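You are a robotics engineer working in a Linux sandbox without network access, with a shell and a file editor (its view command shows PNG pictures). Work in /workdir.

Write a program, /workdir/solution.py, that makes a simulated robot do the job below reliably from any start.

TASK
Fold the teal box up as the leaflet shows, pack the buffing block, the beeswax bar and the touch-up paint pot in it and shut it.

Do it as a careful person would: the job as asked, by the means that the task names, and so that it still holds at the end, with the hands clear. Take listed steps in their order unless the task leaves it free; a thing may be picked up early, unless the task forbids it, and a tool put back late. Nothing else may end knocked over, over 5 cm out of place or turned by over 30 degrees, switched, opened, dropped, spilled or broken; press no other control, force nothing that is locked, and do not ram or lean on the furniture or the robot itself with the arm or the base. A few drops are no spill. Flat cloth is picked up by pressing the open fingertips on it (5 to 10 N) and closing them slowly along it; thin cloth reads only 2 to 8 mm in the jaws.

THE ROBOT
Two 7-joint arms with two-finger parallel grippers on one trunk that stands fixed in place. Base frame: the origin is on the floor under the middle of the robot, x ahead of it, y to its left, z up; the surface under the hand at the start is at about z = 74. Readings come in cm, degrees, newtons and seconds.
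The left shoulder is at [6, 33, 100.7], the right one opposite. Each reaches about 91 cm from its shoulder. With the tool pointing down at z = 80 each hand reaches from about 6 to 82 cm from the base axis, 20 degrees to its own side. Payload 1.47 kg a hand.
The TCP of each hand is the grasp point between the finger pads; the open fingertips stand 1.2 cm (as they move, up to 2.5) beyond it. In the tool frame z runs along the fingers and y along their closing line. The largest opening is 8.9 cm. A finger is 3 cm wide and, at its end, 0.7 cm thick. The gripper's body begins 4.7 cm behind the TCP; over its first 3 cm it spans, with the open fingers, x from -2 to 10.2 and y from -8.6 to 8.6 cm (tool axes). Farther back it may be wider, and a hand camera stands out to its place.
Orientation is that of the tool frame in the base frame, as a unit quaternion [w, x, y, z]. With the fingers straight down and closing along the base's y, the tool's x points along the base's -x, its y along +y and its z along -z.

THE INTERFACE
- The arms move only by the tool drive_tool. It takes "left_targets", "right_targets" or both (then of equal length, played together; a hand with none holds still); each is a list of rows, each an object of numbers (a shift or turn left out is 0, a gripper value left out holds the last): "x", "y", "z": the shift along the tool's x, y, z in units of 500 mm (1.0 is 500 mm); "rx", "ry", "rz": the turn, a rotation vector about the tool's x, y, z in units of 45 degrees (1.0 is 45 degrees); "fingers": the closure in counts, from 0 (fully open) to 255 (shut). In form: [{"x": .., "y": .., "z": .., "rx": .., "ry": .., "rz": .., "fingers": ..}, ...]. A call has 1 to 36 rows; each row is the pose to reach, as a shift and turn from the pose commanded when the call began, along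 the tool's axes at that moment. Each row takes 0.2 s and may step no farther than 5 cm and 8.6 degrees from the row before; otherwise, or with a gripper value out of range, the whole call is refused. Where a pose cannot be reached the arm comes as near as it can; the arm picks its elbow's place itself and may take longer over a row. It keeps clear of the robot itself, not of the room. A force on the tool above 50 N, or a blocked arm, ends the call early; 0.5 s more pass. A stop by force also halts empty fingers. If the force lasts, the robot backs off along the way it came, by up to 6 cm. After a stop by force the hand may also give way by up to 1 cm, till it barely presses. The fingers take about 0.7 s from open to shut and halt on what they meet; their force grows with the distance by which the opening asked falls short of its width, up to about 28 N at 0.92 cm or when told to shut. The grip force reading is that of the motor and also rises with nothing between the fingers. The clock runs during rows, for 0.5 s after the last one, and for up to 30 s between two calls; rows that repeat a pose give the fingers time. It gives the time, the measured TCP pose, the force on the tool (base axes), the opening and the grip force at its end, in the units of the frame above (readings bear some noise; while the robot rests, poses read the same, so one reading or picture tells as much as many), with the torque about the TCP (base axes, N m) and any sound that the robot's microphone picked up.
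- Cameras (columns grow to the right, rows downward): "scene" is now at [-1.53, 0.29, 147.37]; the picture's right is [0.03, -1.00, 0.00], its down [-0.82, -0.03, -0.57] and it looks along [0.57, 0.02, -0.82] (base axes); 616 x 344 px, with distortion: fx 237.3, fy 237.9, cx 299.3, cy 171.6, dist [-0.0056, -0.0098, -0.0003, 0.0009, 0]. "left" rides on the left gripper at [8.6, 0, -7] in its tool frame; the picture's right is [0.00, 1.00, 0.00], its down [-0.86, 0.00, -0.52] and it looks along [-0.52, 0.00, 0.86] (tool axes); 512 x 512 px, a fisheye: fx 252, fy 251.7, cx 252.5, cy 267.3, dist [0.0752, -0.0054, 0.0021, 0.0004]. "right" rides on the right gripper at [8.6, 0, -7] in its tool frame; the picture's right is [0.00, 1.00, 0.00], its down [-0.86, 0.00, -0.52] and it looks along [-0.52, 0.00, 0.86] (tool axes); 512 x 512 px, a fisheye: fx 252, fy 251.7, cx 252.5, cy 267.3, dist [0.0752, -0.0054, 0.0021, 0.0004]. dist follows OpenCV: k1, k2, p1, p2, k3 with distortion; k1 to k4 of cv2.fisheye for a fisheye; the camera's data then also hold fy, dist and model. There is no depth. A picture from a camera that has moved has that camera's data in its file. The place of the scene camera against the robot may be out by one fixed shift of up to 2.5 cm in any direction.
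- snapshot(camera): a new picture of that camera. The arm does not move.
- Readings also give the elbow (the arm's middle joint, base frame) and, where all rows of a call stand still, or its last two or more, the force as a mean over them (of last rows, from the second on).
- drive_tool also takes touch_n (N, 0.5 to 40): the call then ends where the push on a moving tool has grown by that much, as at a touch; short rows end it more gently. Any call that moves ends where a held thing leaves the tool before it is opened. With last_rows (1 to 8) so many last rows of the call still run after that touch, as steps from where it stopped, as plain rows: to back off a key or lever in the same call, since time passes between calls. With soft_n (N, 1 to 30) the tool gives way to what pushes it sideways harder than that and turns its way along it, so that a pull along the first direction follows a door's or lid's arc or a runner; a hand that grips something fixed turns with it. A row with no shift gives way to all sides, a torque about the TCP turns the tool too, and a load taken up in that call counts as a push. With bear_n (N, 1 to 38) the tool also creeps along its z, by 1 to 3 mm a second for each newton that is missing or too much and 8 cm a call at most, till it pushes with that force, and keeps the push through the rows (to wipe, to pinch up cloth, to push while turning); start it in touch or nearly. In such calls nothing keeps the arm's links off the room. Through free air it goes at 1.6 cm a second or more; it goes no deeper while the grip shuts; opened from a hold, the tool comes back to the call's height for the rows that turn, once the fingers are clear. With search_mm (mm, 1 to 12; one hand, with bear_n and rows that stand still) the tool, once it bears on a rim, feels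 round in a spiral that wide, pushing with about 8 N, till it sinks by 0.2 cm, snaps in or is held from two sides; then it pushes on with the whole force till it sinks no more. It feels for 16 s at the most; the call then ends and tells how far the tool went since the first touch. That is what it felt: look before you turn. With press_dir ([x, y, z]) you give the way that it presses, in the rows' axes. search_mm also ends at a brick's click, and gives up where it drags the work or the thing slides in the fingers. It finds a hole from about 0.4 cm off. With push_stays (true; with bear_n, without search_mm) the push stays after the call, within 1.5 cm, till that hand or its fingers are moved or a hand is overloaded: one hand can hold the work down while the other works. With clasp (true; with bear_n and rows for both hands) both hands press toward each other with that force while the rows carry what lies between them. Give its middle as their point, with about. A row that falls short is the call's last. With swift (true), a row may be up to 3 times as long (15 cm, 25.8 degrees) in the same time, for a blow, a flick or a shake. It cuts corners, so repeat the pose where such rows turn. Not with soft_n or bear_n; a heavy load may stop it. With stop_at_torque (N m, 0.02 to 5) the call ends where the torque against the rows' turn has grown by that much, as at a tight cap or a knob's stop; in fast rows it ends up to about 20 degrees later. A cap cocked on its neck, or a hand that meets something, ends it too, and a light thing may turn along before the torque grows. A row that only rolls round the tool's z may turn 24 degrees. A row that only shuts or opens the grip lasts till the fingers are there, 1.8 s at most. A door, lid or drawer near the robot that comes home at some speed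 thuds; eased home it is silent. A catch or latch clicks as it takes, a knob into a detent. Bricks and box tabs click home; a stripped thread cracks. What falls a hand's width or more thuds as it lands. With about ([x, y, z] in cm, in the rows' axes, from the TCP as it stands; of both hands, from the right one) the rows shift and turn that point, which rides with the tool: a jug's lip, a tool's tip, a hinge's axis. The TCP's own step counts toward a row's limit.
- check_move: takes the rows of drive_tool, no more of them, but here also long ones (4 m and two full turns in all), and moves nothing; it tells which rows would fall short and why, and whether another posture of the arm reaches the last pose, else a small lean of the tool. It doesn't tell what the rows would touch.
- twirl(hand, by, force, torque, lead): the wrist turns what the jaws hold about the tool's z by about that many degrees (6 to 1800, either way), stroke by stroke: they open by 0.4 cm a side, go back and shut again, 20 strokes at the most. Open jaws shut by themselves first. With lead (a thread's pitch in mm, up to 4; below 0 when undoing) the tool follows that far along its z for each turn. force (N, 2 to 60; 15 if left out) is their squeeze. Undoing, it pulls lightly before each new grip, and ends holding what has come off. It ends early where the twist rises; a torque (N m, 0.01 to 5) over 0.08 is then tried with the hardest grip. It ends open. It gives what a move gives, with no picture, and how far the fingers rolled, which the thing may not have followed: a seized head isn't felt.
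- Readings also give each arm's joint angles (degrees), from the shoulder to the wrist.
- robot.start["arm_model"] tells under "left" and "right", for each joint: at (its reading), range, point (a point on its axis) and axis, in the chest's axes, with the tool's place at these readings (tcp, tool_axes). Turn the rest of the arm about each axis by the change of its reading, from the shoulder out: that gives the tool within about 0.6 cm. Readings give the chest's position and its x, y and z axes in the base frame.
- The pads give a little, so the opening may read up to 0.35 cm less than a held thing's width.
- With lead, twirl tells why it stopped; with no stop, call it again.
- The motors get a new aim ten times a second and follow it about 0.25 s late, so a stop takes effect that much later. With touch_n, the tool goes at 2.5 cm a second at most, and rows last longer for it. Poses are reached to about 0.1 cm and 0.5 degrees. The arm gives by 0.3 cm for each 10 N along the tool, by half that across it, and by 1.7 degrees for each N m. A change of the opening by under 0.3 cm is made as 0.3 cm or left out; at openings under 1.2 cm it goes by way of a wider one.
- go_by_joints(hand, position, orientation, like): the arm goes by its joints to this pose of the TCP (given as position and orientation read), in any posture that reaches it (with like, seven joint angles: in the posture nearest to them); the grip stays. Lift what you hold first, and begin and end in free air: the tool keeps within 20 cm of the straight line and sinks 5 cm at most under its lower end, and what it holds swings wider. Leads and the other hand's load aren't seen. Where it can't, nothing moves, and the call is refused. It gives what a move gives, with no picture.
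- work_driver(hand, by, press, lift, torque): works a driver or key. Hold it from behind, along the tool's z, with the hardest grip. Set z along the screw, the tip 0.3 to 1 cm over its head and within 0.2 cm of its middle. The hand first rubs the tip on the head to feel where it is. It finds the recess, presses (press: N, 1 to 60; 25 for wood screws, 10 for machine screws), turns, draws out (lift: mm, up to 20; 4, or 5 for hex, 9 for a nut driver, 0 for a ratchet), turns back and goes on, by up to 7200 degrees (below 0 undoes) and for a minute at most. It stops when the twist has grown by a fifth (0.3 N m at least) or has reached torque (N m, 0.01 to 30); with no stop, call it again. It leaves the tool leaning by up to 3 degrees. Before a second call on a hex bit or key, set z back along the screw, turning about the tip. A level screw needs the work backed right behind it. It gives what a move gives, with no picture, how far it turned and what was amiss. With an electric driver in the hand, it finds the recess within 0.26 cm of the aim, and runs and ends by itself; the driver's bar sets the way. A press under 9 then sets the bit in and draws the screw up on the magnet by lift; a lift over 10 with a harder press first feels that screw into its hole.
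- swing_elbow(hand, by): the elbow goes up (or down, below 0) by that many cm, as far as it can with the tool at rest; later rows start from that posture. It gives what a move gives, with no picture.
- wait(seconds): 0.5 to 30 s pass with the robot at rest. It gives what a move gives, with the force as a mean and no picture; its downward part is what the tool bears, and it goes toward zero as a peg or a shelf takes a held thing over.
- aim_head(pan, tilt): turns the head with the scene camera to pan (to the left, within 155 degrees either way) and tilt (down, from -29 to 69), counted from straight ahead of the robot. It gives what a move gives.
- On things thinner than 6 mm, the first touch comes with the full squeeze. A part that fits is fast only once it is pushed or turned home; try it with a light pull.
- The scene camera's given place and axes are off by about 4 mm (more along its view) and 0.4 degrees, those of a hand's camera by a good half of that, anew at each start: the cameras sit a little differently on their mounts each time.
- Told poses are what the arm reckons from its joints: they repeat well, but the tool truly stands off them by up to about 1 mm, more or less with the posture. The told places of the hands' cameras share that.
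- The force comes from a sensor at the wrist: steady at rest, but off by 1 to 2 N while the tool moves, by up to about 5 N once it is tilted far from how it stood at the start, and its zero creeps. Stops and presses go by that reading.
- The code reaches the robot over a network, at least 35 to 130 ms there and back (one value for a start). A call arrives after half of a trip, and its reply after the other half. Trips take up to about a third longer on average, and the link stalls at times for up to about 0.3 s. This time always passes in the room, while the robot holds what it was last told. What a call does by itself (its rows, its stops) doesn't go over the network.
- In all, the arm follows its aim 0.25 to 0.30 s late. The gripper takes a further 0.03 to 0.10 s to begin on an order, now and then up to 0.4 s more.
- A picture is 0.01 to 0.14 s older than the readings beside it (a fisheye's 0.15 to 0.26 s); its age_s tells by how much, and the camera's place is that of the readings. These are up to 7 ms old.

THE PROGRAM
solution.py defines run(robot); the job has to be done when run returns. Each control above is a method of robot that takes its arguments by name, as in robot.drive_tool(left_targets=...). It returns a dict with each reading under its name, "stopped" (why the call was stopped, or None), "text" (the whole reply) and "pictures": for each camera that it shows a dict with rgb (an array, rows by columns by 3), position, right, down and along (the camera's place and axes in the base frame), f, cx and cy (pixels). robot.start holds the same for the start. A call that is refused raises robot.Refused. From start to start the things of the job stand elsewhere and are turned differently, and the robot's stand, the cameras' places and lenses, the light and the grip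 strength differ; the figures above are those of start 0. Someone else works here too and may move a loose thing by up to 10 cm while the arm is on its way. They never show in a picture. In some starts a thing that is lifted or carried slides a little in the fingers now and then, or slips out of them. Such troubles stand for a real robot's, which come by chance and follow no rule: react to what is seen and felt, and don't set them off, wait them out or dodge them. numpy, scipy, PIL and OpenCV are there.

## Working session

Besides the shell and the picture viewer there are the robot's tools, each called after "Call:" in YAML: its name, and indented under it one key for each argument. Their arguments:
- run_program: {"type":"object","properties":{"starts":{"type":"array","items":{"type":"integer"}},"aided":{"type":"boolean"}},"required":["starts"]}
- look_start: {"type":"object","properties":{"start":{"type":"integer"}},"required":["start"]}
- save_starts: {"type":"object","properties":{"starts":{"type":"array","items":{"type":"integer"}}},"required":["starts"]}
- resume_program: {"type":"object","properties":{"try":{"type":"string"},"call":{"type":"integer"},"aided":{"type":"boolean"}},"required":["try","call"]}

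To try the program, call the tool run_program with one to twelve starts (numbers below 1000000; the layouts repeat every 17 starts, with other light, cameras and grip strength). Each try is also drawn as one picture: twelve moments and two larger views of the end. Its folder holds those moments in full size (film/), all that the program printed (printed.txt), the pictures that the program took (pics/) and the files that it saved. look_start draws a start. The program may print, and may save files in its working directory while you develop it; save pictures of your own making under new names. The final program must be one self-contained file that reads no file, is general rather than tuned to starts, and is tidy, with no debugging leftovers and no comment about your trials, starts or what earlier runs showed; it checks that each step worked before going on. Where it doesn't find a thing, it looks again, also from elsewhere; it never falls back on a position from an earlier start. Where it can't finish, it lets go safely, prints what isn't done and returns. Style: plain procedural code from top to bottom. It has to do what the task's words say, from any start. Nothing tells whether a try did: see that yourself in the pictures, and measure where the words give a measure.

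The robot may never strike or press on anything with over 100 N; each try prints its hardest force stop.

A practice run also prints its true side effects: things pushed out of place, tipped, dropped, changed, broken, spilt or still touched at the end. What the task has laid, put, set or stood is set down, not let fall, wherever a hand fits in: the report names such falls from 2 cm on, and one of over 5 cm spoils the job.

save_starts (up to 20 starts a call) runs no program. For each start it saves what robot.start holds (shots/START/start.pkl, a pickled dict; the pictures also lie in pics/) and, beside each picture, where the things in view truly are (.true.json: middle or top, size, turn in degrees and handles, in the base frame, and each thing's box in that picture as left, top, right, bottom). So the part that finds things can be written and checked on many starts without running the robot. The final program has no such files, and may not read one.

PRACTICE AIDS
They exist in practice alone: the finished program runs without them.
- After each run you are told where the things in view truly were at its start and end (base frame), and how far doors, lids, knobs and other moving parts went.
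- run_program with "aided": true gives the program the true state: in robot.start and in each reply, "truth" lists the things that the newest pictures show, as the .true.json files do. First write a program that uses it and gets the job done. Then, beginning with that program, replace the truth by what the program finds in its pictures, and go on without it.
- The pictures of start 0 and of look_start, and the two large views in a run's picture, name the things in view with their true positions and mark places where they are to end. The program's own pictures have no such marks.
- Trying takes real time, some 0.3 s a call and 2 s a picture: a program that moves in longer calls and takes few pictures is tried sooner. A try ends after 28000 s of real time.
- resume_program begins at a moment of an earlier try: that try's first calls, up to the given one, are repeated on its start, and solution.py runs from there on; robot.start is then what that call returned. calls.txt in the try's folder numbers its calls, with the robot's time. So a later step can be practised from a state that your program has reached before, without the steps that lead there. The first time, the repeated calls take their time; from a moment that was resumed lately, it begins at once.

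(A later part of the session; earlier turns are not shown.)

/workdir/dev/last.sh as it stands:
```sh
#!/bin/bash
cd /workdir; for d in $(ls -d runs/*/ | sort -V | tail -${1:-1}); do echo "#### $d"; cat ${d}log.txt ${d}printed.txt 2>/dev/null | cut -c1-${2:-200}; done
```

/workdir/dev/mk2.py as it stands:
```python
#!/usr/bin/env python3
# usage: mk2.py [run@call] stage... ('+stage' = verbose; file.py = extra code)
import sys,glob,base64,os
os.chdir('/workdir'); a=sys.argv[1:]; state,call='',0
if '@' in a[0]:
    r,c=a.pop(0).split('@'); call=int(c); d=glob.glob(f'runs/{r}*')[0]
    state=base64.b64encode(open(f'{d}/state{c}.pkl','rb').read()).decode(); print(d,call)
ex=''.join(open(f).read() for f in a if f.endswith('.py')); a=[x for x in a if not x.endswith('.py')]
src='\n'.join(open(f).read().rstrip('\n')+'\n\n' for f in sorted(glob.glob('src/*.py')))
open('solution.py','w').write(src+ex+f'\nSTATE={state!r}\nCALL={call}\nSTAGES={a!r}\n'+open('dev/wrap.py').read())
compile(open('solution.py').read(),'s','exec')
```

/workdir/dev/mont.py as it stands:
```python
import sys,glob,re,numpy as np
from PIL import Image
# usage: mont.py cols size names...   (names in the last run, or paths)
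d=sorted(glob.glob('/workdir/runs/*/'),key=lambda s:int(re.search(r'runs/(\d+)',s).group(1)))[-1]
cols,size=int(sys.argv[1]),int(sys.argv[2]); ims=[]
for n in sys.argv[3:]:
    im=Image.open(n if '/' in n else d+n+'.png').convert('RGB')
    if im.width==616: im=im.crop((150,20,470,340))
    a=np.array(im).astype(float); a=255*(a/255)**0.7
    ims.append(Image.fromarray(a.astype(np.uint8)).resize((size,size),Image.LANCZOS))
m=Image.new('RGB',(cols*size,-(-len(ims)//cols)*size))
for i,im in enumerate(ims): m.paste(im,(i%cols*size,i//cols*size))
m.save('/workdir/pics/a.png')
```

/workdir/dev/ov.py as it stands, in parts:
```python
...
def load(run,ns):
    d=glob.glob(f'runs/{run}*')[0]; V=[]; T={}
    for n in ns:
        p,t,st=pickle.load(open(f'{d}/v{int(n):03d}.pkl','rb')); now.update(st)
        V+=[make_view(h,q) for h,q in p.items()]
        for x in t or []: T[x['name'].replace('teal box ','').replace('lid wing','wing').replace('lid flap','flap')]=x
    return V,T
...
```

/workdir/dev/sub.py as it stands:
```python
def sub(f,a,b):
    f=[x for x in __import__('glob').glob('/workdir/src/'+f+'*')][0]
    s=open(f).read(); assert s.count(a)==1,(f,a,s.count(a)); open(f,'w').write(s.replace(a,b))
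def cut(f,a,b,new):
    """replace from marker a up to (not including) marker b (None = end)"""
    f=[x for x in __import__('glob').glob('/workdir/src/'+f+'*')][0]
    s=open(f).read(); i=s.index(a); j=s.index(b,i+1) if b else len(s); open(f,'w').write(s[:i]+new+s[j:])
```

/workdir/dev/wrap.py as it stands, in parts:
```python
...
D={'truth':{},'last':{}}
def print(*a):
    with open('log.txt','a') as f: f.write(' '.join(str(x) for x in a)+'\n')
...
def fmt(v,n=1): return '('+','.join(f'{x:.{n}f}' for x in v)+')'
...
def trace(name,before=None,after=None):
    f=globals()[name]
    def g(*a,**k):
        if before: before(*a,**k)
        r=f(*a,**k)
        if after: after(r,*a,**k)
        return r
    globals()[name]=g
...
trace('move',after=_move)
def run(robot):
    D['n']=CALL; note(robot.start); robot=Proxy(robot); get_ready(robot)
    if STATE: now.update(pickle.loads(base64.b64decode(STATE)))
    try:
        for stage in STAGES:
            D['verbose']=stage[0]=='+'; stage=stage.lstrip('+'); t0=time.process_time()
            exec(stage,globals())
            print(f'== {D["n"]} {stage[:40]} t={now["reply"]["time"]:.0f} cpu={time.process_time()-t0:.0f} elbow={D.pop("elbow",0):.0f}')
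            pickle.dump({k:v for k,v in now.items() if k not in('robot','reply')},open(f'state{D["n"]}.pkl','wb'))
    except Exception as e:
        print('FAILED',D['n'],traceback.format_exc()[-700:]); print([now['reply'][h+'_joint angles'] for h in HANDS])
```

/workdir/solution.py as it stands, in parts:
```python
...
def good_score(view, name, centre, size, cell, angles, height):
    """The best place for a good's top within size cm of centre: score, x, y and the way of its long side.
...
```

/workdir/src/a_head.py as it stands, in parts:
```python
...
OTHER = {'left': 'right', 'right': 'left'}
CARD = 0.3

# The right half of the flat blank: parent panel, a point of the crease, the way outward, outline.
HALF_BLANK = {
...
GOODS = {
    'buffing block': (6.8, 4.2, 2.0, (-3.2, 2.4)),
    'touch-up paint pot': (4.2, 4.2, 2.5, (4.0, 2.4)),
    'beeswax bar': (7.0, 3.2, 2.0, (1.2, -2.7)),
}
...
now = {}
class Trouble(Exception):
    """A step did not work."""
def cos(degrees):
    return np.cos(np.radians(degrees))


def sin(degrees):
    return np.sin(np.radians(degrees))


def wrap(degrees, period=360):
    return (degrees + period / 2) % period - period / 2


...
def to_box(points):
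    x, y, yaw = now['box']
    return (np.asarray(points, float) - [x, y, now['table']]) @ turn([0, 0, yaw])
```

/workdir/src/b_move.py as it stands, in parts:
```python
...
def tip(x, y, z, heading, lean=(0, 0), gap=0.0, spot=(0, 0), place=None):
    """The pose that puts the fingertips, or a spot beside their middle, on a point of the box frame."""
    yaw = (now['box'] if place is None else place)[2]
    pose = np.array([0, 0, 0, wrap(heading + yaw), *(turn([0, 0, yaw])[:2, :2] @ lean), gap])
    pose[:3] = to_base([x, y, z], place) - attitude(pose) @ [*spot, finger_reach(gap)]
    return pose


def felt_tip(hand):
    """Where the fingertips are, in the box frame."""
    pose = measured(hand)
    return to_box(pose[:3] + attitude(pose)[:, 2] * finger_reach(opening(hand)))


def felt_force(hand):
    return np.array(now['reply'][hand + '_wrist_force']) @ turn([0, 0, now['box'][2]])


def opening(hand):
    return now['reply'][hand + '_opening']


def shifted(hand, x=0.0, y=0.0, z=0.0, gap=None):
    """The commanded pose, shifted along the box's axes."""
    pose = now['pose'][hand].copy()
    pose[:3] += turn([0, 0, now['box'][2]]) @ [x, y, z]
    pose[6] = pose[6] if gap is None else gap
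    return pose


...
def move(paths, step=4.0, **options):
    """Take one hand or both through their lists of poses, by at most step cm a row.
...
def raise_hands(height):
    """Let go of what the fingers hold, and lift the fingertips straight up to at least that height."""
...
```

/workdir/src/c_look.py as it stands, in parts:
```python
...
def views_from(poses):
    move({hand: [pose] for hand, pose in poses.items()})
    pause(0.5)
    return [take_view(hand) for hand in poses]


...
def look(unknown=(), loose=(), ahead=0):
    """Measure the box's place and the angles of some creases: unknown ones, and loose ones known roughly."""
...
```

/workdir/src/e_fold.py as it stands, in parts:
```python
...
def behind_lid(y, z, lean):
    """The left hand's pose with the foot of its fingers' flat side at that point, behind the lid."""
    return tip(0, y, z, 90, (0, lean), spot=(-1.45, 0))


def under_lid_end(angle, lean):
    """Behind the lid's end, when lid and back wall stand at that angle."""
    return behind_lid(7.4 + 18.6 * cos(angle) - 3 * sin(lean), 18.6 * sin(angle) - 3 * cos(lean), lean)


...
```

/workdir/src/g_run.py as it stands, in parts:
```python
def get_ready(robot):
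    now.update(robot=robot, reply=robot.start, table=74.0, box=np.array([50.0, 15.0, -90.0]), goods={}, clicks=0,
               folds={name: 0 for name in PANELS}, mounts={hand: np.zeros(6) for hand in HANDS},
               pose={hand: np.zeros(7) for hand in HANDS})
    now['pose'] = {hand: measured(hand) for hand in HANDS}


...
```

Call:
resume_program:
  try: "runs/057_start0"
  call: 151
  aided: true

```text
start 0: the program ran to its end; ended at 584 s after 112 calls; force stops 0; side effects: none; picture: runs/063_start0/film.png
truly, at the start (base frame, cm): teal box middle [48.9, 15.1, 74.1], turned -60.0 degrees; buffing block middle [52.1, -26.0, 75.9], turned 29.0 degrees; teal box inside top [49.1, 15.2, 74.3], turned -60.0 degrees; beeswax bar middle [47.6, -19.4, 75.9], turned 40.0 degrees; touch-up paint pot middle [43.1, -12.8, 76.1], turned 34.0 degrees; teal box left side middle [43.3, 24.6, 74.1], turned to 0.0 degrees (shut 90.0, open 0.0); teal box left front ear middle [34.7, 19.6, 74.1], turned to -0.0 degrees (shut 90.0, open 0.0); teal box front wall middle [40.4, 10.1, 74.1], turned to -0.0 degrees (shut 90.0, open 0.0); teal box wall top middle [38.1, 8.7, 74.1], turned to -0.0 degrees (shut 90.0, open 0.0); teal box inner wall middle [35.7, 7.4, 74.1], turned to 0.0 degrees (shut 90.0, open 0.0); small goods board middle [47.6, -19.4, 74.4], turned 34.0 degrees; teal box left back ear middle [51.8, 29.5, 74.1], turned to 0.0 degrees (shut 90.0, open 0.0); teal box back wall middle [57.4, 20.0, 74.1], turned to -0.0 degrees (shut 90.0, open 0.0); teal box right side middle [54.5, 5.5, 74.1], turned to 0.0 degrees (shut 90.0, open 0.0); teal box right front ear middle [45.9, 0.5, 74.1], turned to -0.0 degrees (shut 90.0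, open 0.0); teal box right back ear middle [62.9, 10.5, 74.1], turned to 0.0 degrees (shut 90.0, open 0.0)
truly, at the end (base frame, cm): teal box middle [40.3, 15.9, 74.1], turned 0.0 degrees; buffing block middle [52.1, -26.0, 75.9], turned 29.0 degrees; teal box inside top [40.3, 16.0, 74.3], turned 0.0 degrees; beeswax bar middle [47.6, -19.4, 75.9], turned 40.0 degrees; touch-up paint pot middle [43.1, -12.8, 76.1], turned 34.0 degrees; teal box lid flap middle [40.4, 34.8, 89.9], turned to 59.9 degrees (shut 90.0, open 0.0); teal box lid middle [40.4, 31.2, 82.8], turned to 7.8 degrees (shut 90.0, open 0.0); teal box left lid wing middle [32.3, 30.0, 84.2], turned to 93.8 degrees (shut 90.0, open 0.0); teal box right lid wing middle [48.2, 29.9, 84.1], turned to 102.8 degrees (shut 90.0, open 0.0); teal box wall top middle [40.2, 8.8, 79.0], turned to 84.2 degrees (shut 90.0, open 0.0); teal box inner wall middle [40.2, 9.2, 76.7], turned to 94.9 degrees (shut 90.0, open 0.0); teal box front wall middle [40.2, 8.4, 76.6], turned to 89.4 degrees (shut 90.0, open 0.0); teal box left side middle [31.6, 15.9, 76.6], turned to 89.9 degrees (shut 90.0, open 0.0); teal box right side middle [48.9, 15.8, 76.6], turned to 90.5 degrees (shut 90.0, open 0.0); teal box back wall middle [40.4, 25.1, 75.8], turned to 43.0 degrees (shut 90.0, open 0.0); teal box left back ear middle [34.4, 23.0, 76.6], turned to 90.6 degrees (shut 90.0, open 0.0)
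truly, parts that move: teal box left side turns from 90 (shut) to 0 (open) degrees: 0 at the start, 0 to 90 on the way, 89.9 at the end; teal box left front ear turns from 90 (shut) to 0 (open) degrees: -0 at the start, -0 to 90 on the way, 89.6 at the end; teal box front wall turns from 90 (shut) to 0 (open) degrees: -0 at the start, -0 to 90.5 on the way, 89.4 at the end; teal box wall top turns from 90 (shut) to 0 (open) degrees: -0 at the start, -0 to 98.5 on the way, 84.2 at the end; teal box inner wall turns from 90 (shut) to 0 (open) degrees: 0 at the start, 0 to 108.7 on the way, 94.9 at the end; teal box left back ear turns from 90 (shut) to 0 (open) degrees: 0 at the start, 0 to 91 on the way, 90.6 at the end; teal box back wall turns from 90 (shut) to 0 (open) degrees: -0 at the start, -0.1 to 43.2 on the way, 43 at the end; teal box right side turns from 90 (shut) to 0 (open) degrees: 0 at the start, 0 to 90.7 on the way, 90.5 at the end
```

```bash
cd /workdir; dev/last.sh 1
```

```text
#### runs/063_start0/
157 hold       LS=90 RS=91 LF=88 RF=88 LB=91 RB=91 FW=23 WT=7 l:(-0.0,4.1,0.4)F(1,6,26)
158 roll_front r:(1.5,-19.6,2.1)F(0,-0,-0)
160 roll_front FW=46 WT=38 r:(1.5,-9.0,11.0)F(0,-0,-1)
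161 pinch_fron FW=55 r:(1.5,-13.0,7.2)F(0,-1,-0)o=4.35
162 pinch_fron FW=90 WT=98 IW=26 r:(1.4,-5.4,2.4)F(1,-3,8)o=4.59
   ! 163 stopped in row 4 (right hand): the held thing left the tool;  (-1,1,3) (-0,-0,0)
164 move       IW=41 off=(0.2,0.0,0.1),0.6,t0 l:(-0.1,4.0,0.4)F(-2,1,32) r:(1.3,-5.7,1.4)F(0,-1,4)o=3.71
164 pinch_fron off=(0.2,0.0,0.1),0.6,t0 r:(1.3,-5.7,1.4)F(0,-1,4)o=3.71
165 pinch_fron IW=50 off=(0.2,0.0,0.1),0.6,t0 r:(1.3,-6.0,1.0)F(1,-1,5)o=3.16
   ! 166 stopped in row 3 (right hand): the held thing left the tool;  (-1,1,4) (-0,-0,1)
167 move       IW=53 off=(0.2,0.0,0.1),0.6,t0 l:(-0.1,4.0,0.4)F(-2,1,33) r:(1.4,-6.0,0.3)F(-0,-2,3)o=3.2
167 pinch_fron off=(0.2,0.0,0.1),0.6,t0 r:(1.4,-6.0,0.3)F(-0,-2,3)o=3.2
168 pinch_fron IW=58 off=(0.2,0.0,0.1),0.6,t0 r:(1.4,-6.2,0.3)F(-3,-0,0)o=2.89
169 pinch_fron IW=62 off=(0.2,0.0,0.1),0.6,t0 r:(1.4,-6.3,0.3)F(-3,0,-1)o=2.65
170 pinch_fron WT=90 IW=73 off=(0.2,0.0,0.1),0.6,t0 r:(1.4,-6.4,0.3)F(-3,2,-2)o=2.41
171 pinch_fron WT=81 IW=86 off=(0.3,0.0,0.2),0.6,t0 r:(1.4,-6.6,0.3)F(-4,4,-4)o=2.04
172 pinch_fron WT=71 IW=103 off=(0.3,0.0,0.1),0.6,t0 r:(1.5,-6.9,0.4)F(-2,2,-2)o=1.43
173 pinch_fron IW=109 off=(0.3,0.0,0.1),0.6,t0 r:(1.5,-7.1,0.4)F(-0,-2,-1)o=0.95
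174 pinch_fron WT=78 IW=101 off=(0.3,0.0,0.1),0.6,t0 r:(1.5,-7.1,1.0)F(0,-0,-0)o=4.05
175 pinch_fron off=(0.3,0.0,0.1),0.6,t0 r:(1.5,-9.1,10.3)F(-0,-0,-0)o=4.05
180 look 0.98 FW~88/90 off=(0.2,-0.0,0.1),0.6,t0
184 look 0.97  off=(0.2,0.1,0.1),0.6,t0
185 press_wall off=(0.2,0.1,0.1),0.6,t0 r:(1.6,-6.9,5.9)F(-0,-0,-0)
   ! 186 heard: click, click (0,0,-0) (-0,-0,-0)
186 press_wall WT=83 IW=96 off=(0.2,0.1,0.1),0.6,t0 r:(1.5,-7.0,5.8)F(0,-0,-0)
== 186 lock_front() t=413 cpu=1 elbow=-25
204 look 0.97 LW~105/103 LW=103
== 204 crease('left wing',185,10,97) t=454 cpu=0 elbow=-20
221 look 0.97 RW~103/103 RW=103 off=(0.2,0.1,0.2),0.8,t0
== 221 crease('right wing',185,10,97) t=492 cpu=0 elbow=-20
222 turn_box   off=(0.2,0.1,0.2),0.8,t0 l:(-34.6,5.6,19.3)F(-0,0,-0)
223 grip_front off=(0.2,0.1,0.2),0.8,t0 r:(0.0,-7.0,2.2)F(-0,-0,-0)o=5.0
224 grip_front off=(0.2,0.1,0.2),-0.2,t0 r:(-0.0,-7.0,1.9)F(-0,-0,-1)o=0.95
225 turn_box   off=(-0.1,-0.7,0.2),80.8,t0 r:(6.8,-2.1,1.9)F(-0,0,-0)o=0.95
231 look 0.97 
== 231 turn_box() t=509 cpu=0 elbow=-22
237 hold       off=(0.3,0.5,0.2),0.0,t0 r:(0.3,16.8,0.2)F(-2,-7,25)
238 lift_edge  off=(0.3,0.5,0.2),0.0,t0 l:(0.0,32.4,-0.1)F(-2,-1,6)
239 lift_edge  off=(0.3,0.2,0.2),0.0,t0 l:(0.3,31.7,0.0)F(0,28,1)
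240 lift_edge  FL=63 off=(0.4,-0.1,0.2),0.0,t0 l:(0.2,29.3,2.7)F(1,4,2)
241 overfold   FL=112 off=(0.4,-0.1,0.2),0.0,t0 l:(0.2,26.5,2.6)F(-0,3,2)
243 overfold   FL=60 off=(0.4,-0.0,0.2),0.0,t0 l:(0.1,31.4,2.9)F(0,0,0)
248 look 0.93 FL~67/60
== 248 crease('flap',115,0.5,55) t=540 cpu=0 elbow=-23
249 grip_front r:(3.0,-7.1,2.3)F(0,1,-0)o=5.03
250 grip_front r:(2.9,-7.1,2.0)F(0,-0,-0)o=0.95
251 lift_lid_b LW=95 l:(-8.0,20.5,1.0)F(1,0,-0)o=0.31
252 lift_lid_b l:(-7.9,18.3,7.6)F(1,2,-0)o=0.31
253 lift_lid_b l:(-7.9,17.1,13.5)F(0,0,-0)o=4.01
254 raise_back l:(0.1,28.5,2.8)F(0,1,-0)
255 raise_back LID=21 l:(0.1,4.6,14.9)F(-0,2,-0)
257 raise_back BW=43 l:(0.1,28.5,21.9)F(0,1,-0)
263 look 0.98 BW~40/43 LID~12/8 FL~62/60 LID=8
== 263 raise_back() t=584 cpu=0 elbow=-27
```

```bash
cd /workdir; ls runs/063_start0/ runs/063_start0/film; python3 dev/ov.py 063 262 263; cat dev/t_goods.py
```

```text
runs/063_start0/:
calls.txt
film
film.png
log.txt
pics
printed.txt
solution.py
state186.pkl
state204.pkl
state221.pkl
state231.pkl
state248.pkl
state263.pkl
v179.pkl
v180.pkl
v183.pkl
v184.pkl
v203.pkl
v204.pkl
v220.pkl
v221.pkl
v230.pkl
v231.pkl
v247.pkl
v248.pkl
v262.pkl
v263.pkl

runs/063_start0/film:
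00_349s.png
01_370s.png
02_389s.png
03_413s.png
04_435s.png
05_459s.png
06_459s.png
07_484s.png
08_514s.png
09_545s.png
10_575s.png
11_584s.png
import sys,pickle,json,time
for f in ('a_head','c_see','c_goods','d_place'): exec(open(f'src/{f}.py').read())
np.set_printoptions(precision=1,suppress=True,linewidth=200)
def test(p,T,tag):
    now.update(table=74.,folds={n:0 for n in PANELS},mounts={h:np.zeros(6) for h in HANDS})
    v=make_view('right',p); s=tag; t0=time.time()
    for n in GOODS:
        b=good_score(v,n,(50,-17),30,.25,range(0,180,8),.9+GOODS[n][2])
        if n in T: t=T[n]; s+=f' | {b[0]:.2f} {b[1]-t["centre"][0]:5.1f} {b[2]-t["centre"][1]:5.1f} {wrap(b[3]-t["yaw"],180):4.0f}'
        else: s+=f' | {b[0]:.2f} hidden'
    print(s,round(time.time()-t0,1))
for s in sys.argv[1:]:
    if s.isdigit():
        d=pickle.load(open(f'shots/{s}/start.pkl','rb')); T={t['name']:t for t in json.load(open(f'shots/{s}/pics/000_right.true.json'))['things']}
        test(d['pictures']['right'],T,s)
    else:
        p,t=pickle.load(open(s,'rb')); test(p,{x['name']:x for x in t},s)
```

View /workdir/pics/a.png

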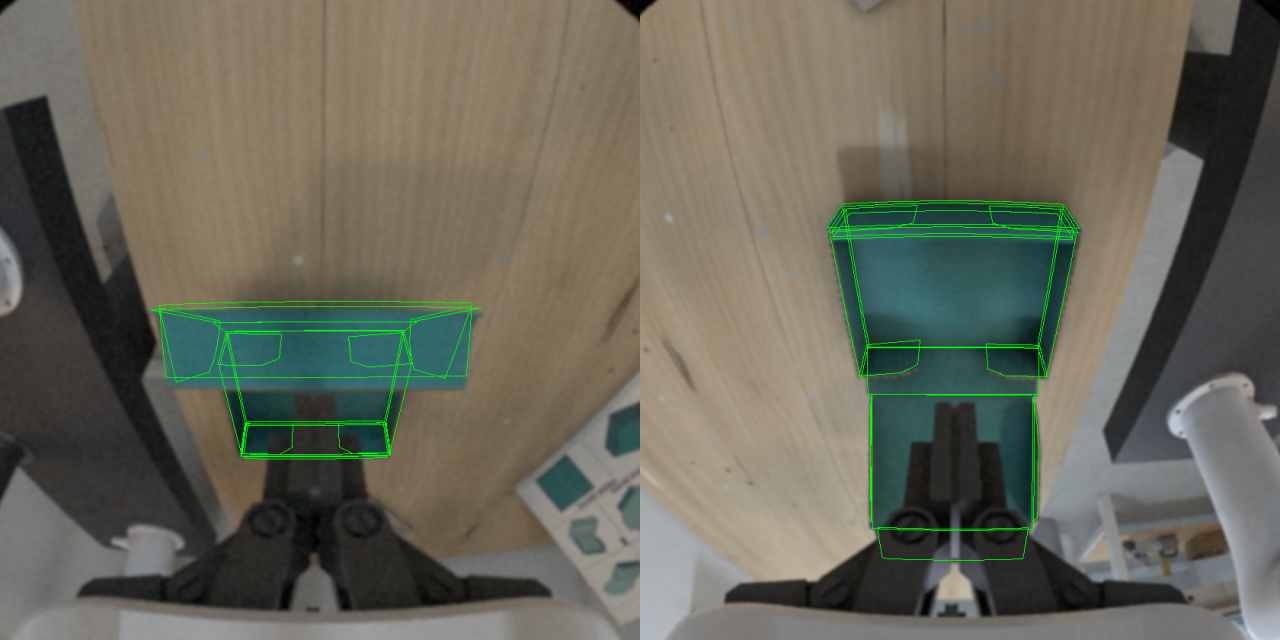

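```bash
cd /workdir; cat > src/f_pack.py <<'EOF'
# ---------------------------------------------------------------- packing

TABLE = (0, 0, 0)
BOARD = 0.9


def view_over(x, y, z, heading):
    return views_from({'right': tip(x, y, z, heading, gap=8.87, place=TABLE)})[0]
EOF
python3 dev/mk2.py 063@263 "print(now['goods'])" "for n in GOODS: x,y,a=now['goods'][n]; view_over(x,y,17,0); view_over(x,y,8,wrap(a,180))"
```

```text
runs/063_start0 263
```

Call:
resume_program:
  try: "runs/063_start0"
  call: 263
  aided: true

```text
start 0: the program ran to its end; ended at 602 s after 18 calls; force stops 0; side effects: none; picture: runs/064_start0/film.png
truly, at the start (base frame, cm): teal box middle [48.9, 15.1, 74.1], turned -60.0 degrees; buffing block middle [52.1, -26.0, 75.9], turned 29.0 degrees; teal box inside top [49.1, 15.2, 74.3], turned -60.0 degrees; beeswax bar middle [47.6, -19.4, 75.9], turned 40.0 degrees; touch-up paint pot middle [43.1, -12.8, 76.1], turned 34.0 degrees; teal box left side middle [43.3, 24.6, 74.1], turned to 0.0 degrees (shut 90.0, open 0.0); teal box left front ear middle [34.7, 19.6, 74.1], turned to -0.0 degrees (shut 90.0, open 0.0); teal box front wall middle [40.4, 10.1, 74.1], turned to -0.0 degrees (shut 90.0, open 0.0); teal box wall top middle [38.1, 8.7, 74.1], turned to -0.0 degrees (shut 90.0, open 0.0); teal box inner wall middle [35.7, 7.4, 74.1], turned to 0.0 degrees (shut 90.0, open 0.0); small goods board middle [47.6, -19.4, 74.4], turned 34.0 degrees; teal box left back ear middle [51.8, 29.5, 74.1], turned to 0.0 degrees (shut 90.0, open 0.0); teal box back wall middle [57.4, 20.0, 74.1], turned to -0.0 degrees (shut 90.0, open 0.0); teal box right side middle [54.5, 5.5, 74.1], turned to 0.0 degrees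 (shut 90.0, open 0.0); teal box right front ear middle [45.9, 0.5, 74.1], turned to -0.0 degrees (shut 90.0, open 0.0); teal box right back ear middle [62.9, 10.5, 74.1], turned to 0.0 degrees (shut 90.0, open 0.0)
truly, at the end (base frame, cm): teal box middle [40.3, 15.9, 74.1], turned 0.0 degrees; buffing block middle [52.1, -26.0, 75.9], turned 29.0 degrees; teal box inside top [40.3, 16.0, 74.3], turned 0.0 degrees; beeswax bar middle [47.6, -19.4, 75.9], turned 40.0 degrees; touch-up paint pot middle [43.1, -12.8, 76.1], turned 34.0 degrees; teal box lid flap middle [40.4, 34.8, 89.9], turned to 59.9 degrees (shut 90.0, open 0.0); small goods board middle [47.6, -19.4, 74.4], turned 34.0 degrees; teal box lid middle [40.4, 31.2, 82.8], turned to 7.8 degrees (shut 90.0, open 0.0); teal box left lid wing middle [32.3, 30.0, 84.2], turned to 93.8 degrees (shut 90.0, open 0.0); teal box right lid wing middle [48.2, 29.9, 84.1], turned to 102.8 degrees (shut 90.0, open 0.0); teal box back wall middle [40.4, 25.1, 75.8], turned to 43.0 degrees (shut 90.0, open 0.0); teal box left back ear middle [34.4, 23.0, 76.6], turned to 90.6 degrees (shut 90.0, open 0.0); teal box right back ear middle [46.3, 22.9, 76.5], turned to 90.7 degrees (shut 90.0, open 0.0); teal box right front ear middle [46.0, 8.7, 76.5], turned to 89.6 degrees (shut 90.0, open 0.0); teal box wall top middle [40.2, 8.8, 79.0], turned to 84.2 degrees (shut 90.0, open 0.0); teal box front wall middle [40.2, 8.4, 76.6], turned to 89.4 degrees (shut 90.0, open 0.0)
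truly, parts that move: teal box left side turns from 90 (shut) to 0 (open) degrees: 0 at the start, 0 to 90 on the way, 89.9 at the end; teal box left front ear turns from 90 (shut) to 0 (open) degrees: -0 at the start, -0 to 90 on the way, 89.6 at the end; teal box front wall turns from 90 (shut) to 0 (open) degrees: -0 at the start, -0 to 90.5 on the way, 89.4 at the end; teal box wall top turns from 90 (shut) to 0 (open) degrees: -0 at the start, -0 to 98.5 on the way, 84.2 at the end; teal box inner wall turns from 90 (shut) to 0 (open) degrees: 0 at the start, 0 to 108.7 on the way, 94.9 at the end; teal box left back ear turns from 90 (shut) to 0 (open) degrees: 0 at the start, 0 to 91 on the way, 90.6 at the end; teal box back wall turns from 90 (shut) to 0 (open) degrees: -0 at the start, -0.1 to 43.2 on the way, 43 at the end; teal box right side turns from 90 (shut) to 0 (open) degrees: 0 at the start, 0 to 90.7 on the way, 90.5 at the end
```

```bash
cd /workdir; dev/last.sh 1; ls runs/064*/pics | tail -14; python3 dev/mont.py 3 420 $(ls runs/064*/pics/*right.png | tail -6)
```

```text
#### runs/064_start0/
{'buffing block': (np.float64(51.75), np.float64(-25.75), 32), 'touch-up paint pot': (np.float64(43.0), np.float64(-12.75), 0), 'beeswax bar': (np.float64(47.5), np.float64(-19.25), 40)}
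== 263 print(now['goods']) t=584 cpu=0 elbow=0
== 281 for n in GOODS: x,y,a=now['goods'][n]; v t=602 cpu=0 elbow=-33
307_right.json
307_right.png
310_right.json
310_right.png
313_right.json
313_right.png
316_right.json
316_right.png
319_right.json
319_right.png
322_right.json
322_right.png
325_right.json
325_right.png
```

View /workdir/pics/a.png

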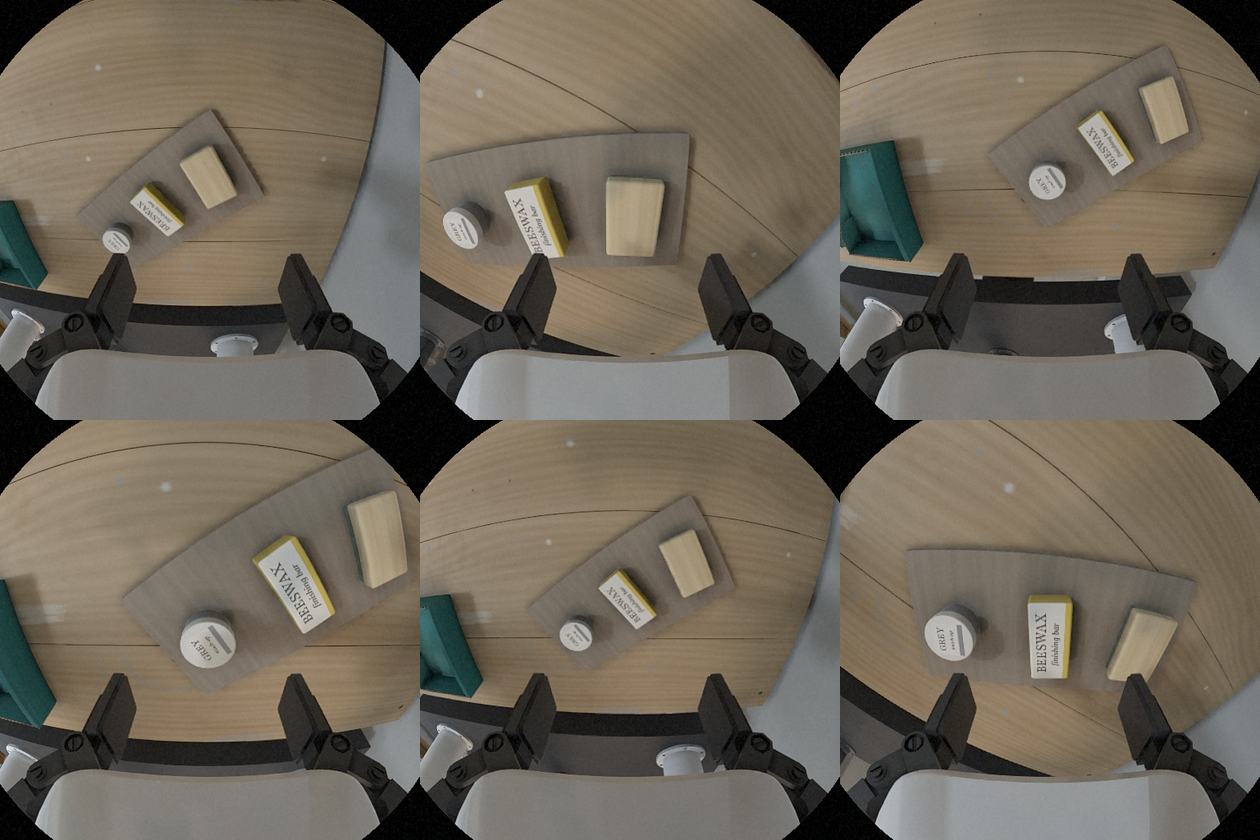

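```bash
cd /workdir; cat > dev/t_close.py <<'EOF'
import sys,time; sys.argv=[sys.argv[0]]+sys.argv[1:]
exec(open('dev/ov.py').read().split("if __name__")[0])
run=sys.argv[1]
for n in sys.argv[2:]:
    V,T=load(run,[n]); s=n
    for g in GOODS:
        if g not in T: s+=' | hidden'; continue
        t=T[g]; t0=time.time()
        b=good_score(V[0],g,t['centre'],12,.25,range(0,180,8),.9+GOODS[g][2])
        c=good_score(V[0],g,b[1:3],1,.1,b[3]+np.arange(-8,9,1.5),.9+GOODS[g][2])
        s+=f' | {b[0]:.2f} {c[0]:.2f} {c[1]-t["centre"][0]:5.2f} {c[2]-t["centre"][1]:5.2f} {wrap(c[3]-t["yaw"],180):5.1f} ({time.time()-t0:.1f}s)'
    print(s)
for g in GOODS: print(T[g])
print(T['small goods board'])
EOF
ls runs/064*/v*; python3 dev/t_close.py 064 266 269 272 275 278 281
```

```text
runs/064_start0/v266.pkl
runs/064_start0/v269.pkl
runs/064_start0/v272.pkl
runs/064_start0/v275.pkl
runs/064_start0/v278.pkl
runs/064_start0/v281.pkl
266 | 0.56 0.62 -0.00  0.10  -0.5 (0.2s) | 0.52 0.56 -0.00  0.10 -34.0 (0.0s) | 0.62 0.65 -0.00  0.15  -0.5 (0.2s)
269 | 0.49 0.52 -0.00  0.15  -0.5 (0.2s) | 0.50 0.51 -0.00 -0.00 -34.0 (0.0s) | 0.45 0.50  0.10  0.15  -3.5 (0.2s)
272 | 0.60 0.64 -0.25  0.25  -0.5 (0.2s) | 0.63 0.67 -0.10  0.10 -34.0 (0.0s) | 0.68 0.78 -0.15  0.15  -0.5 (0.2s)
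275 | 0.43 0.45 -0.25  0.35   1.0 (0.2s) | 0.50 0.52 -0.00  0.10 -34.0 (0.0s) | 0.63 0.67 -0.15  0.25  -0.5 (0.2s)
278 | 0.57 0.64 -0.15  0.25  -0.5 (0.2s) | 0.59 0.63 -0.00  0.10 -34.0 (0.0s) | 0.68 0.74 -0.10  0.15  -0.5 (0.2s)
281 | 0.38 0.39 -0.10  0.35   5.5 (0.2s) | 0.59 0.59 -0.00  0.10 -34.0 (0.0s) | 0.59 0.62 -0.10  0.10  -2.0 (0.2s)
{'name': 'buffing block', 'centre': [52.1, -26.0, 75.9], 'size': [6.8, 4.2, 2.0], 'yaw': 29.0, 'tilt': 0, 'foot_top_z': [74.9, 76.9]}
{'name': 'touch-up paint pot', 'centre': [43.1, -12.8, 76.1], 'size': [4.2, 4.2, 2.5], 'yaw': 34.0, 'tilt': 0, 'foot_top_z': [74.9, 77.4]}
{'name': 'beeswax bar', 'centre': [47.6, -19.4, 75.9], 'size': [7.0, 3.2, 2.0], 'yaw': 40.0, 'tilt': 0, 'foot_top_z': [74.9, 76.9]}
{'name': 'small goods board', 'centre': [47.6, -19.4, 74.4], 'size': [13.0, 25.0, 0.9], 'yaw': 34.0, 'tilt': 0, 'foot_top_z': [74.0, 74.9]}
```

```bash
cd /workdir; cat > src/f_pack.py <<'EOF'
# ---------------------------------------------------------------- packing

TABLE = (0, 0, 0)


def view_over(x, y, z, heading):
    return views_from({'right': tip(x, y, z, heading, gap=8.87, place=TABLE)})[0]


def find_good(name):
    """Look for a good where it was last seen, else all over the table, and measure it from close above."""
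    raise_hands(12)
    for x, y, z, size in ((*now['goods'][name][:2], 14, 13), (45, -15, 30, 30), (55, -8, 24, 22), (35, -15, 24, 22)):
        view = view_over(x, y, z, 0)
        for _ in range(3):
            place = spot_good(view, name, (x, y), size, BOARD)
            if place is None:
                break
            now['goods'][name] = place
            if z < 15 and np.hypot(place[0] - x, place[1] - y) < 4:
                return place
            x, y, z, size = *place[:2], 14, 8
            view = view_over(x, y, z, 0)
    raise Trouble(f'the {name} is not to be seen')


def holds(name):
    return -0.6 < opening('right') - GOODS[name][1] < 0.4


def pick_up(name, attempt):
    """Feel for the surface on both sides of a good, and grip it just above."""
    length, width, _, _ = GOODS[name]
    x, y, angle = find_good(name)
    heading = wrap(angle if length > width else 60 * attempt, 180)
    gap = width + (1.4 if attempt % 2 else 2.4)
    move({'right': [tip(x, y, z, heading, gap=gap, place=TABLE) for z in (9, 4)]})
    move({'right': [tip(x, y, -0.4, heading, gap=gap, place=TABLE)]}, step=0.4, touch_n=3)
    surface = felt_tip('right')[2]
    if surface > BOARD + 0.6:
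        raise Trouble('a finger came down on something')
    grip = tip(x, y, max(surface, 0) + 0.3, heading, gap=width, place=TABLE)
    move({'right': [np.array([*grip[:6], gap])] * 2 + [np.array([*grip[:6], 0])] * 4})
    if not holds(name):
        raise Trouble('it is not between the fingers')


def free_slot(name):
    """The place in the box, nearest to the one planned, where a good and the fingers fit beside the others."""
    length, width, _, planned = GOODS[name]
    others = [((x, y), GOODS[other][:2], angle) for other, (x, y, angle) in now['packed'].items()]
    slots = [(x, y) for x in np.arange(length / 2 - 6.8, 6.81 - length / 2, 0.2)
             for y in np.arange(width / 2 - 4.5, 4.71 - width / 2, 0.2)]
    free = [slot for slot in slots if not any(
        cv2.rotatedRectangleIntersection((slot, size, 0), other)[0]
        for other in others for size in ((length + 0.8, width + 0.8), (3.2, width + 2.4)))]
    return min(free or slots, key=lambda slot: np.linalg.norm(np.subtract(slot, planned)))


def set_down():
    """Lower what the right hand holds until it is borne, and let go."""
    move({'right': [shifted('right', z=-0.3 - felt_tip('right')[2])]}, step=0.4, touch_n=4)
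    move({'right': [shifted('right', z=0.1, gap=min(opening('right') + 1, 8.87))] * 4})
    move({'right': [shifted('right', z=12 - felt_tip('right')[2])]}, step=3)


def carry_in(name):
    """Carry the good low over the table and the front wall, and set it down in the box."""
    x, y = free_slot(name)
    inside = np.abs(felt_tip('right')[:2]).max() < 12
    path = [shifted('right', z=(7 if inside else 4.6) - felt_tip('right')[2])]
    path += [tip(x, -13.5, z, 0) for z in (4.6, 7) if not inside] + [tip(x, y, 7, 0), tip(x, y, 3.5, 0)]
    for pose in path:
        move({'right': [pose]}, step=2.5)
        if not holds(name):
            raise Trouble('it slipped out of the fingers')
        now['goods'][name] = now['pose']['right'][[0, 1, 3]]
    set_down()


def see_packed():
    """Note which goods lie in the box, and where."""
    view = look()[1]
    now['packed'] = {}
    for name in GOODS:
        place = spot_good(view, name, now['box'][:2], 9, CARD)
        if place is not None:
            x, y, _ = to_box([*place[:2], 0])
            if abs(x) < 7 and abs(y) < 6:
                now['packed'][name] = x, y, place[2] - now['box'][2]


def pack_goods():
    for name in GOODS:
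        for attempt in range(6):
            try:
                pick_up(name, attempt)
                carry_in(name)
            except Trouble as trouble:
                print(f'packing the {name}:', trouble)
            see_packed()
            if name in now['packed']:
                break
        else:
            raise Trouble(f'the {name} is not in the box')


# ---------------------------------------------------------------- shutting

def before_front(y, z, lean=25):
    """The right hand's pose with the back of its fingertips at that point, facing the box."""
    return tip(0, y, z, 0, (0, -lean), spot=(0, -0.7))


def on_lid(angle, along, lean=0):
    """On the lid, so far along from its crease, when it is ajar by that angle."""
    return behind_lid(7.4 - along * cos(angle) + 0.15 * sin(angle), 4.95 + along * sin(angle) + 0.15 * cos(angle), lean)


def on_flap(angle, fold, along):
    """On the flap, so far along from its crease, when the lid is ajar by that angle and the flap folded so far."""
    return before_front(7.4 - 13.85 * cos(angle) - along * cos(angle - fold) + 0.15 * sin(angle - fold),
                        4.95 + 13.85 * sin(angle) + along * sin(angle - fold) + 0.15 * cos(angle - fold))


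def lower_lid():
    """The left hand swings the lid down while the right one backs the front wall, tucks the flap in and presses."""
    move({'right': [before_front(-9, 12, 30), before_front(-9, 3, 30), before_front(-7.7, 3, 30)]}, step=2)
    move({'left': [behind_lid(27, z, 0) for z in (22, 9)]})
    move({'left': [under_lid_end(angle, 20 * (angle > 40)) for angle in (35, 45, 60, 75, 90, 97)]}, step=1)
    move({'left': [on_lid(78, 7, 20), on_lid(60, 6, 10), on_lid(45, 5)]}, step=0.4)
    move({'right': [before_front(-11, 4, 30), before_front(-13, 11)]}, step=2)
    move({'left': [on_lid(33, 4), on_lid(22, 4)]}, step=0.4)
    move({'right': [on_flap(24, 50, 3)] + [on_flap(24, fold, 2.8) for fold in (80, 104, 112, 120)]}, step=0.3)
    stages = (19, 2.5), (15, 2.1), (12, 1.6)
    move({'left': [on_lid(angle - 2, 4) for angle, _ in stages],
          'right': [on_flap(angle, 122, along) for angle, along in stages]}, step=0.3)
    move({'right': [shifted('right', y=-2, z=1), before_front(-8, 10), before_front(-4, 10), before_front(-4, 8)]}, step=1)
    for z in (7, 6.2, 5.8, 5.5):
        move({'right': [before_front(-4, z)]}, step=0.4)
        if felt_force('right')[2] > 15:
            raise Trouble('the flap does not go in')
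    move({'left': [shifted('left', z=8)]}, step=1)
    move({'right': [before_front(-4, z) for z in (6.7, 9)]}, step=0.4)


def shut_box():
    for _ in range(4):
        try:
            lower_lid()
        except Trouble as trouble:
            print('shutting the lid:', trouble)
        now['folds'].update({'back wall': 88, 'lid': 91, 'flap': 88, 'left wing': 90, 'right wing': 90})
        raise_hands(22)
        look(['lid', 'back wall'])
        if now['folds']['back wall'] + now['folds']['lid'] > 172:
            return
    raise Trouble('the lid does not stay shut')
EOF
cat >> src/c_goods.py <<'EOF'
def spot_good(view, name, centre, size, support):
    """A good's x, y and angle, if it lies within size cm of centre, on a support of about that height."""
    height = support + GOODS[name][2]
    _, x, y, angle = good_score(view, name, centre, size, 0.25, range(0, 180, 8), height)
    score, *place = good_score(view, name, (x, y), 1, 0.1, angle + np.arange(-8, 9, 1.5), height)
    return np.array(place) if score > 0.22 else None
EOF
python3 - <<'EOF'
import sys; sys.path.insert(0,'dev')
from sub import *
sub('a_',"CARD = 0.3\n","CARD = 0.3\nBOARD = 0.9\n")
sub('g_',"goods={}, clicks=0,","goods={}, packed={},\n               clicks=0,")
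s=open('dev/wrap.py').read()
s=s.replace("def run(robot):","""def _packed(r):
    T=D['truth']; print('   packed',{n[-5:]:fmt(p) for n,p in now['packed'].items()},'true',{n[-5:]:fmt(to_box(T[n]['centre']))+f"{T[n]['yaw']:.0f}t{T[n]['tilt']}" for n in GOODS if n in T})
trace('see_packed',after=_packed)
def _found(r,n):
    T=D['truth']; print(f'{D["n"]:3d} find {n}',fmt(r),'true',fmt([*T[n]['centre'],T[n]['yaw'],T[n]['tilt']]) if n in T else '')
trace('find_good',after=_found)
def run(robot):""")
open('dev/wrap.py','w').write(s)
EOF
python3 dev/mk2.py 063@263 "+pack_goods()" "D['both']=1" "+shut_box()"
```

```text
runs/063_start0 263
```

Call:
resume_program:
  try: "runs/063_start0"
  call: 263
  aided: true

```text
start 0: the program ran to its end; ended at 733 s after 85 calls; force stops 0; side effects: none; picture: runs/065_start0/film.png
truly, at the start (base frame, cm): teal box middle [48.9, 15.1, 74.1], turned -60.0 degrees; buffing block middle [52.1, -26.0, 75.9], turned 29.0 degrees; teal box inside top [49.1, 15.2, 74.3], turned -60.0 degrees; beeswax bar middle [47.6, -19.4, 75.9], turned 40.0 degrees; touch-up paint pot middle [43.1, -12.8, 76.1], turned 34.0 degrees; teal box left side middle [43.3, 24.6, 74.1], turned to 0.0 degrees (shut 90.0, open 0.0); teal box left front ear middle [34.7, 19.6, 74.1], turned to -0.0 degrees (shut 90.0, open 0.0); teal box front wall middle [40.4, 10.1, 74.1], turned to -0.0 degrees (shut 90.0, open 0.0); teal box wall top middle [38.1, 8.7, 74.1], turned to -0.0 degrees (shut 90.0, open 0.0); teal box inner wall middle [35.7, 7.4, 74.1], turned to 0.0 degrees (shut 90.0, open 0.0); small goods board middle [47.6, -19.4, 74.4], turned 34.0 degrees; teal box left back ear middle [51.8, 29.5, 74.1], turned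 to 0.0 degrees (shut 90.0, open 0.0); teal box back wall middle [57.4, 20.0, 74.1], turned to -0.0 degrees (shut 90.0, open 0.0); teal box right side middle [54.5, 5.5, 74.1], turned to 0.0 degrees (shut 90.0, open 0.0); teal box right front ear middle [45.9, 0.5, 74.1], turned to -0.0 degrees (shut 90.0, open 0.0); teal box right back ear middle [62.9, 10.5, 74.1], turned to 0.0 degrees (shut 90.0, open 0.0)
truly, at the end (base frame, cm): teal box middle [40.3, 15.1, 74.1], turned 0.0 degrees; buffing block middle [36.9, 17.8, 75.3], turned 2.0 degrees; teal box inside top [40.3, 15.3, 74.3], turned 0.0 degrees; beeswax bar middle [41.3, 12.7, 75.3], turned 1.0 degrees; touch-up paint pot middle [44.1, 17.7, 75.5], turned 35.0 degrees; teal box lid flap middle [40.3, 22.9, 92.6], turned to 38.7 degrees (shut 90.0, open 0.0); teal box right lid wing middle [48.1, 23.4, 84.5], turned to 102.8 degrees (shut 90.0, open 0.0); teal box lid middle [40.3, 25.1, 84.4], turned to 51.8 degrees (shut 90.0, open 0.0); teal box left lid wing middle [32.2, 23.2, 84.5], turned to 93.8 degrees (shut 90.0, open 0.0); teal box wall top middle [40.4, 8.0, 79.0], turned to 84.3 degrees (shut 90.0, open 0.0); teal box inner wall middle [40.4, 8.4, 76.7], turned to 94.8 degrees (shut 90.0, open 0.0); teal box front wall middle [40.4, 7.7, 76.6], turned to 89.4 degrees (shut 90.0, open 0.0); teal box right back ear middle [46.2, 22.2, 76.5], turned to 89.2 degrees (shut 90.0, open 0.0); teal box back wall middle [40.3, 24.2, 75.9], turned to 44.8 degrees (shut 90.0, open 0.0); teal box right side middle [48.9, 15.2, 76.6], turned to 90.5 degrees (shut 90.0, open 0.0); teal box left back ear middle [34.3, 22.2, 76.6], turned to 88.5 degrees (shut 90.0, open 0.0)
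truly, parts that move: teal box left side turns from 90 (shut) to 0 (open) degrees: 0 at the start, 0 to 89.9 on the way, 89.9 at the end; teal box left front ear turns from 90 (shut) to 0 (open) degrees: -0 at the start, -0 to -0 on the way, -0 at the end; teal box front wall turns from 90 (shut) to 0 (open) degrees: -0 at the start, -0 to 89.5 on the way, 89.4 at the end; teal box wall top turns from 90 (shut) to 0 (open) degrees: -0 at the start, -0 to 84.3 on the way, 84.3 at the end; teal box inner wall turns from 90 (shut) to 0 (open) degrees: 0 at the start, 0 to 94.9 on the way, 94.8 at the end; teal box left back ear turns from 90 (shut) to 0 (open) degrees: 0 at the start, 0 to 90.6 on the way, 88.5 at the end; teal box back wall turns from 90 (shut) to 0 (open) degrees: -0 at the start, -0 to 90.5 on the way, 44.8 at the end; teal box right side turns from 90 (shut) to 0 (open) degrees: 0 at the start, 0 to 90.5 on the way, 90.5 at the end
```

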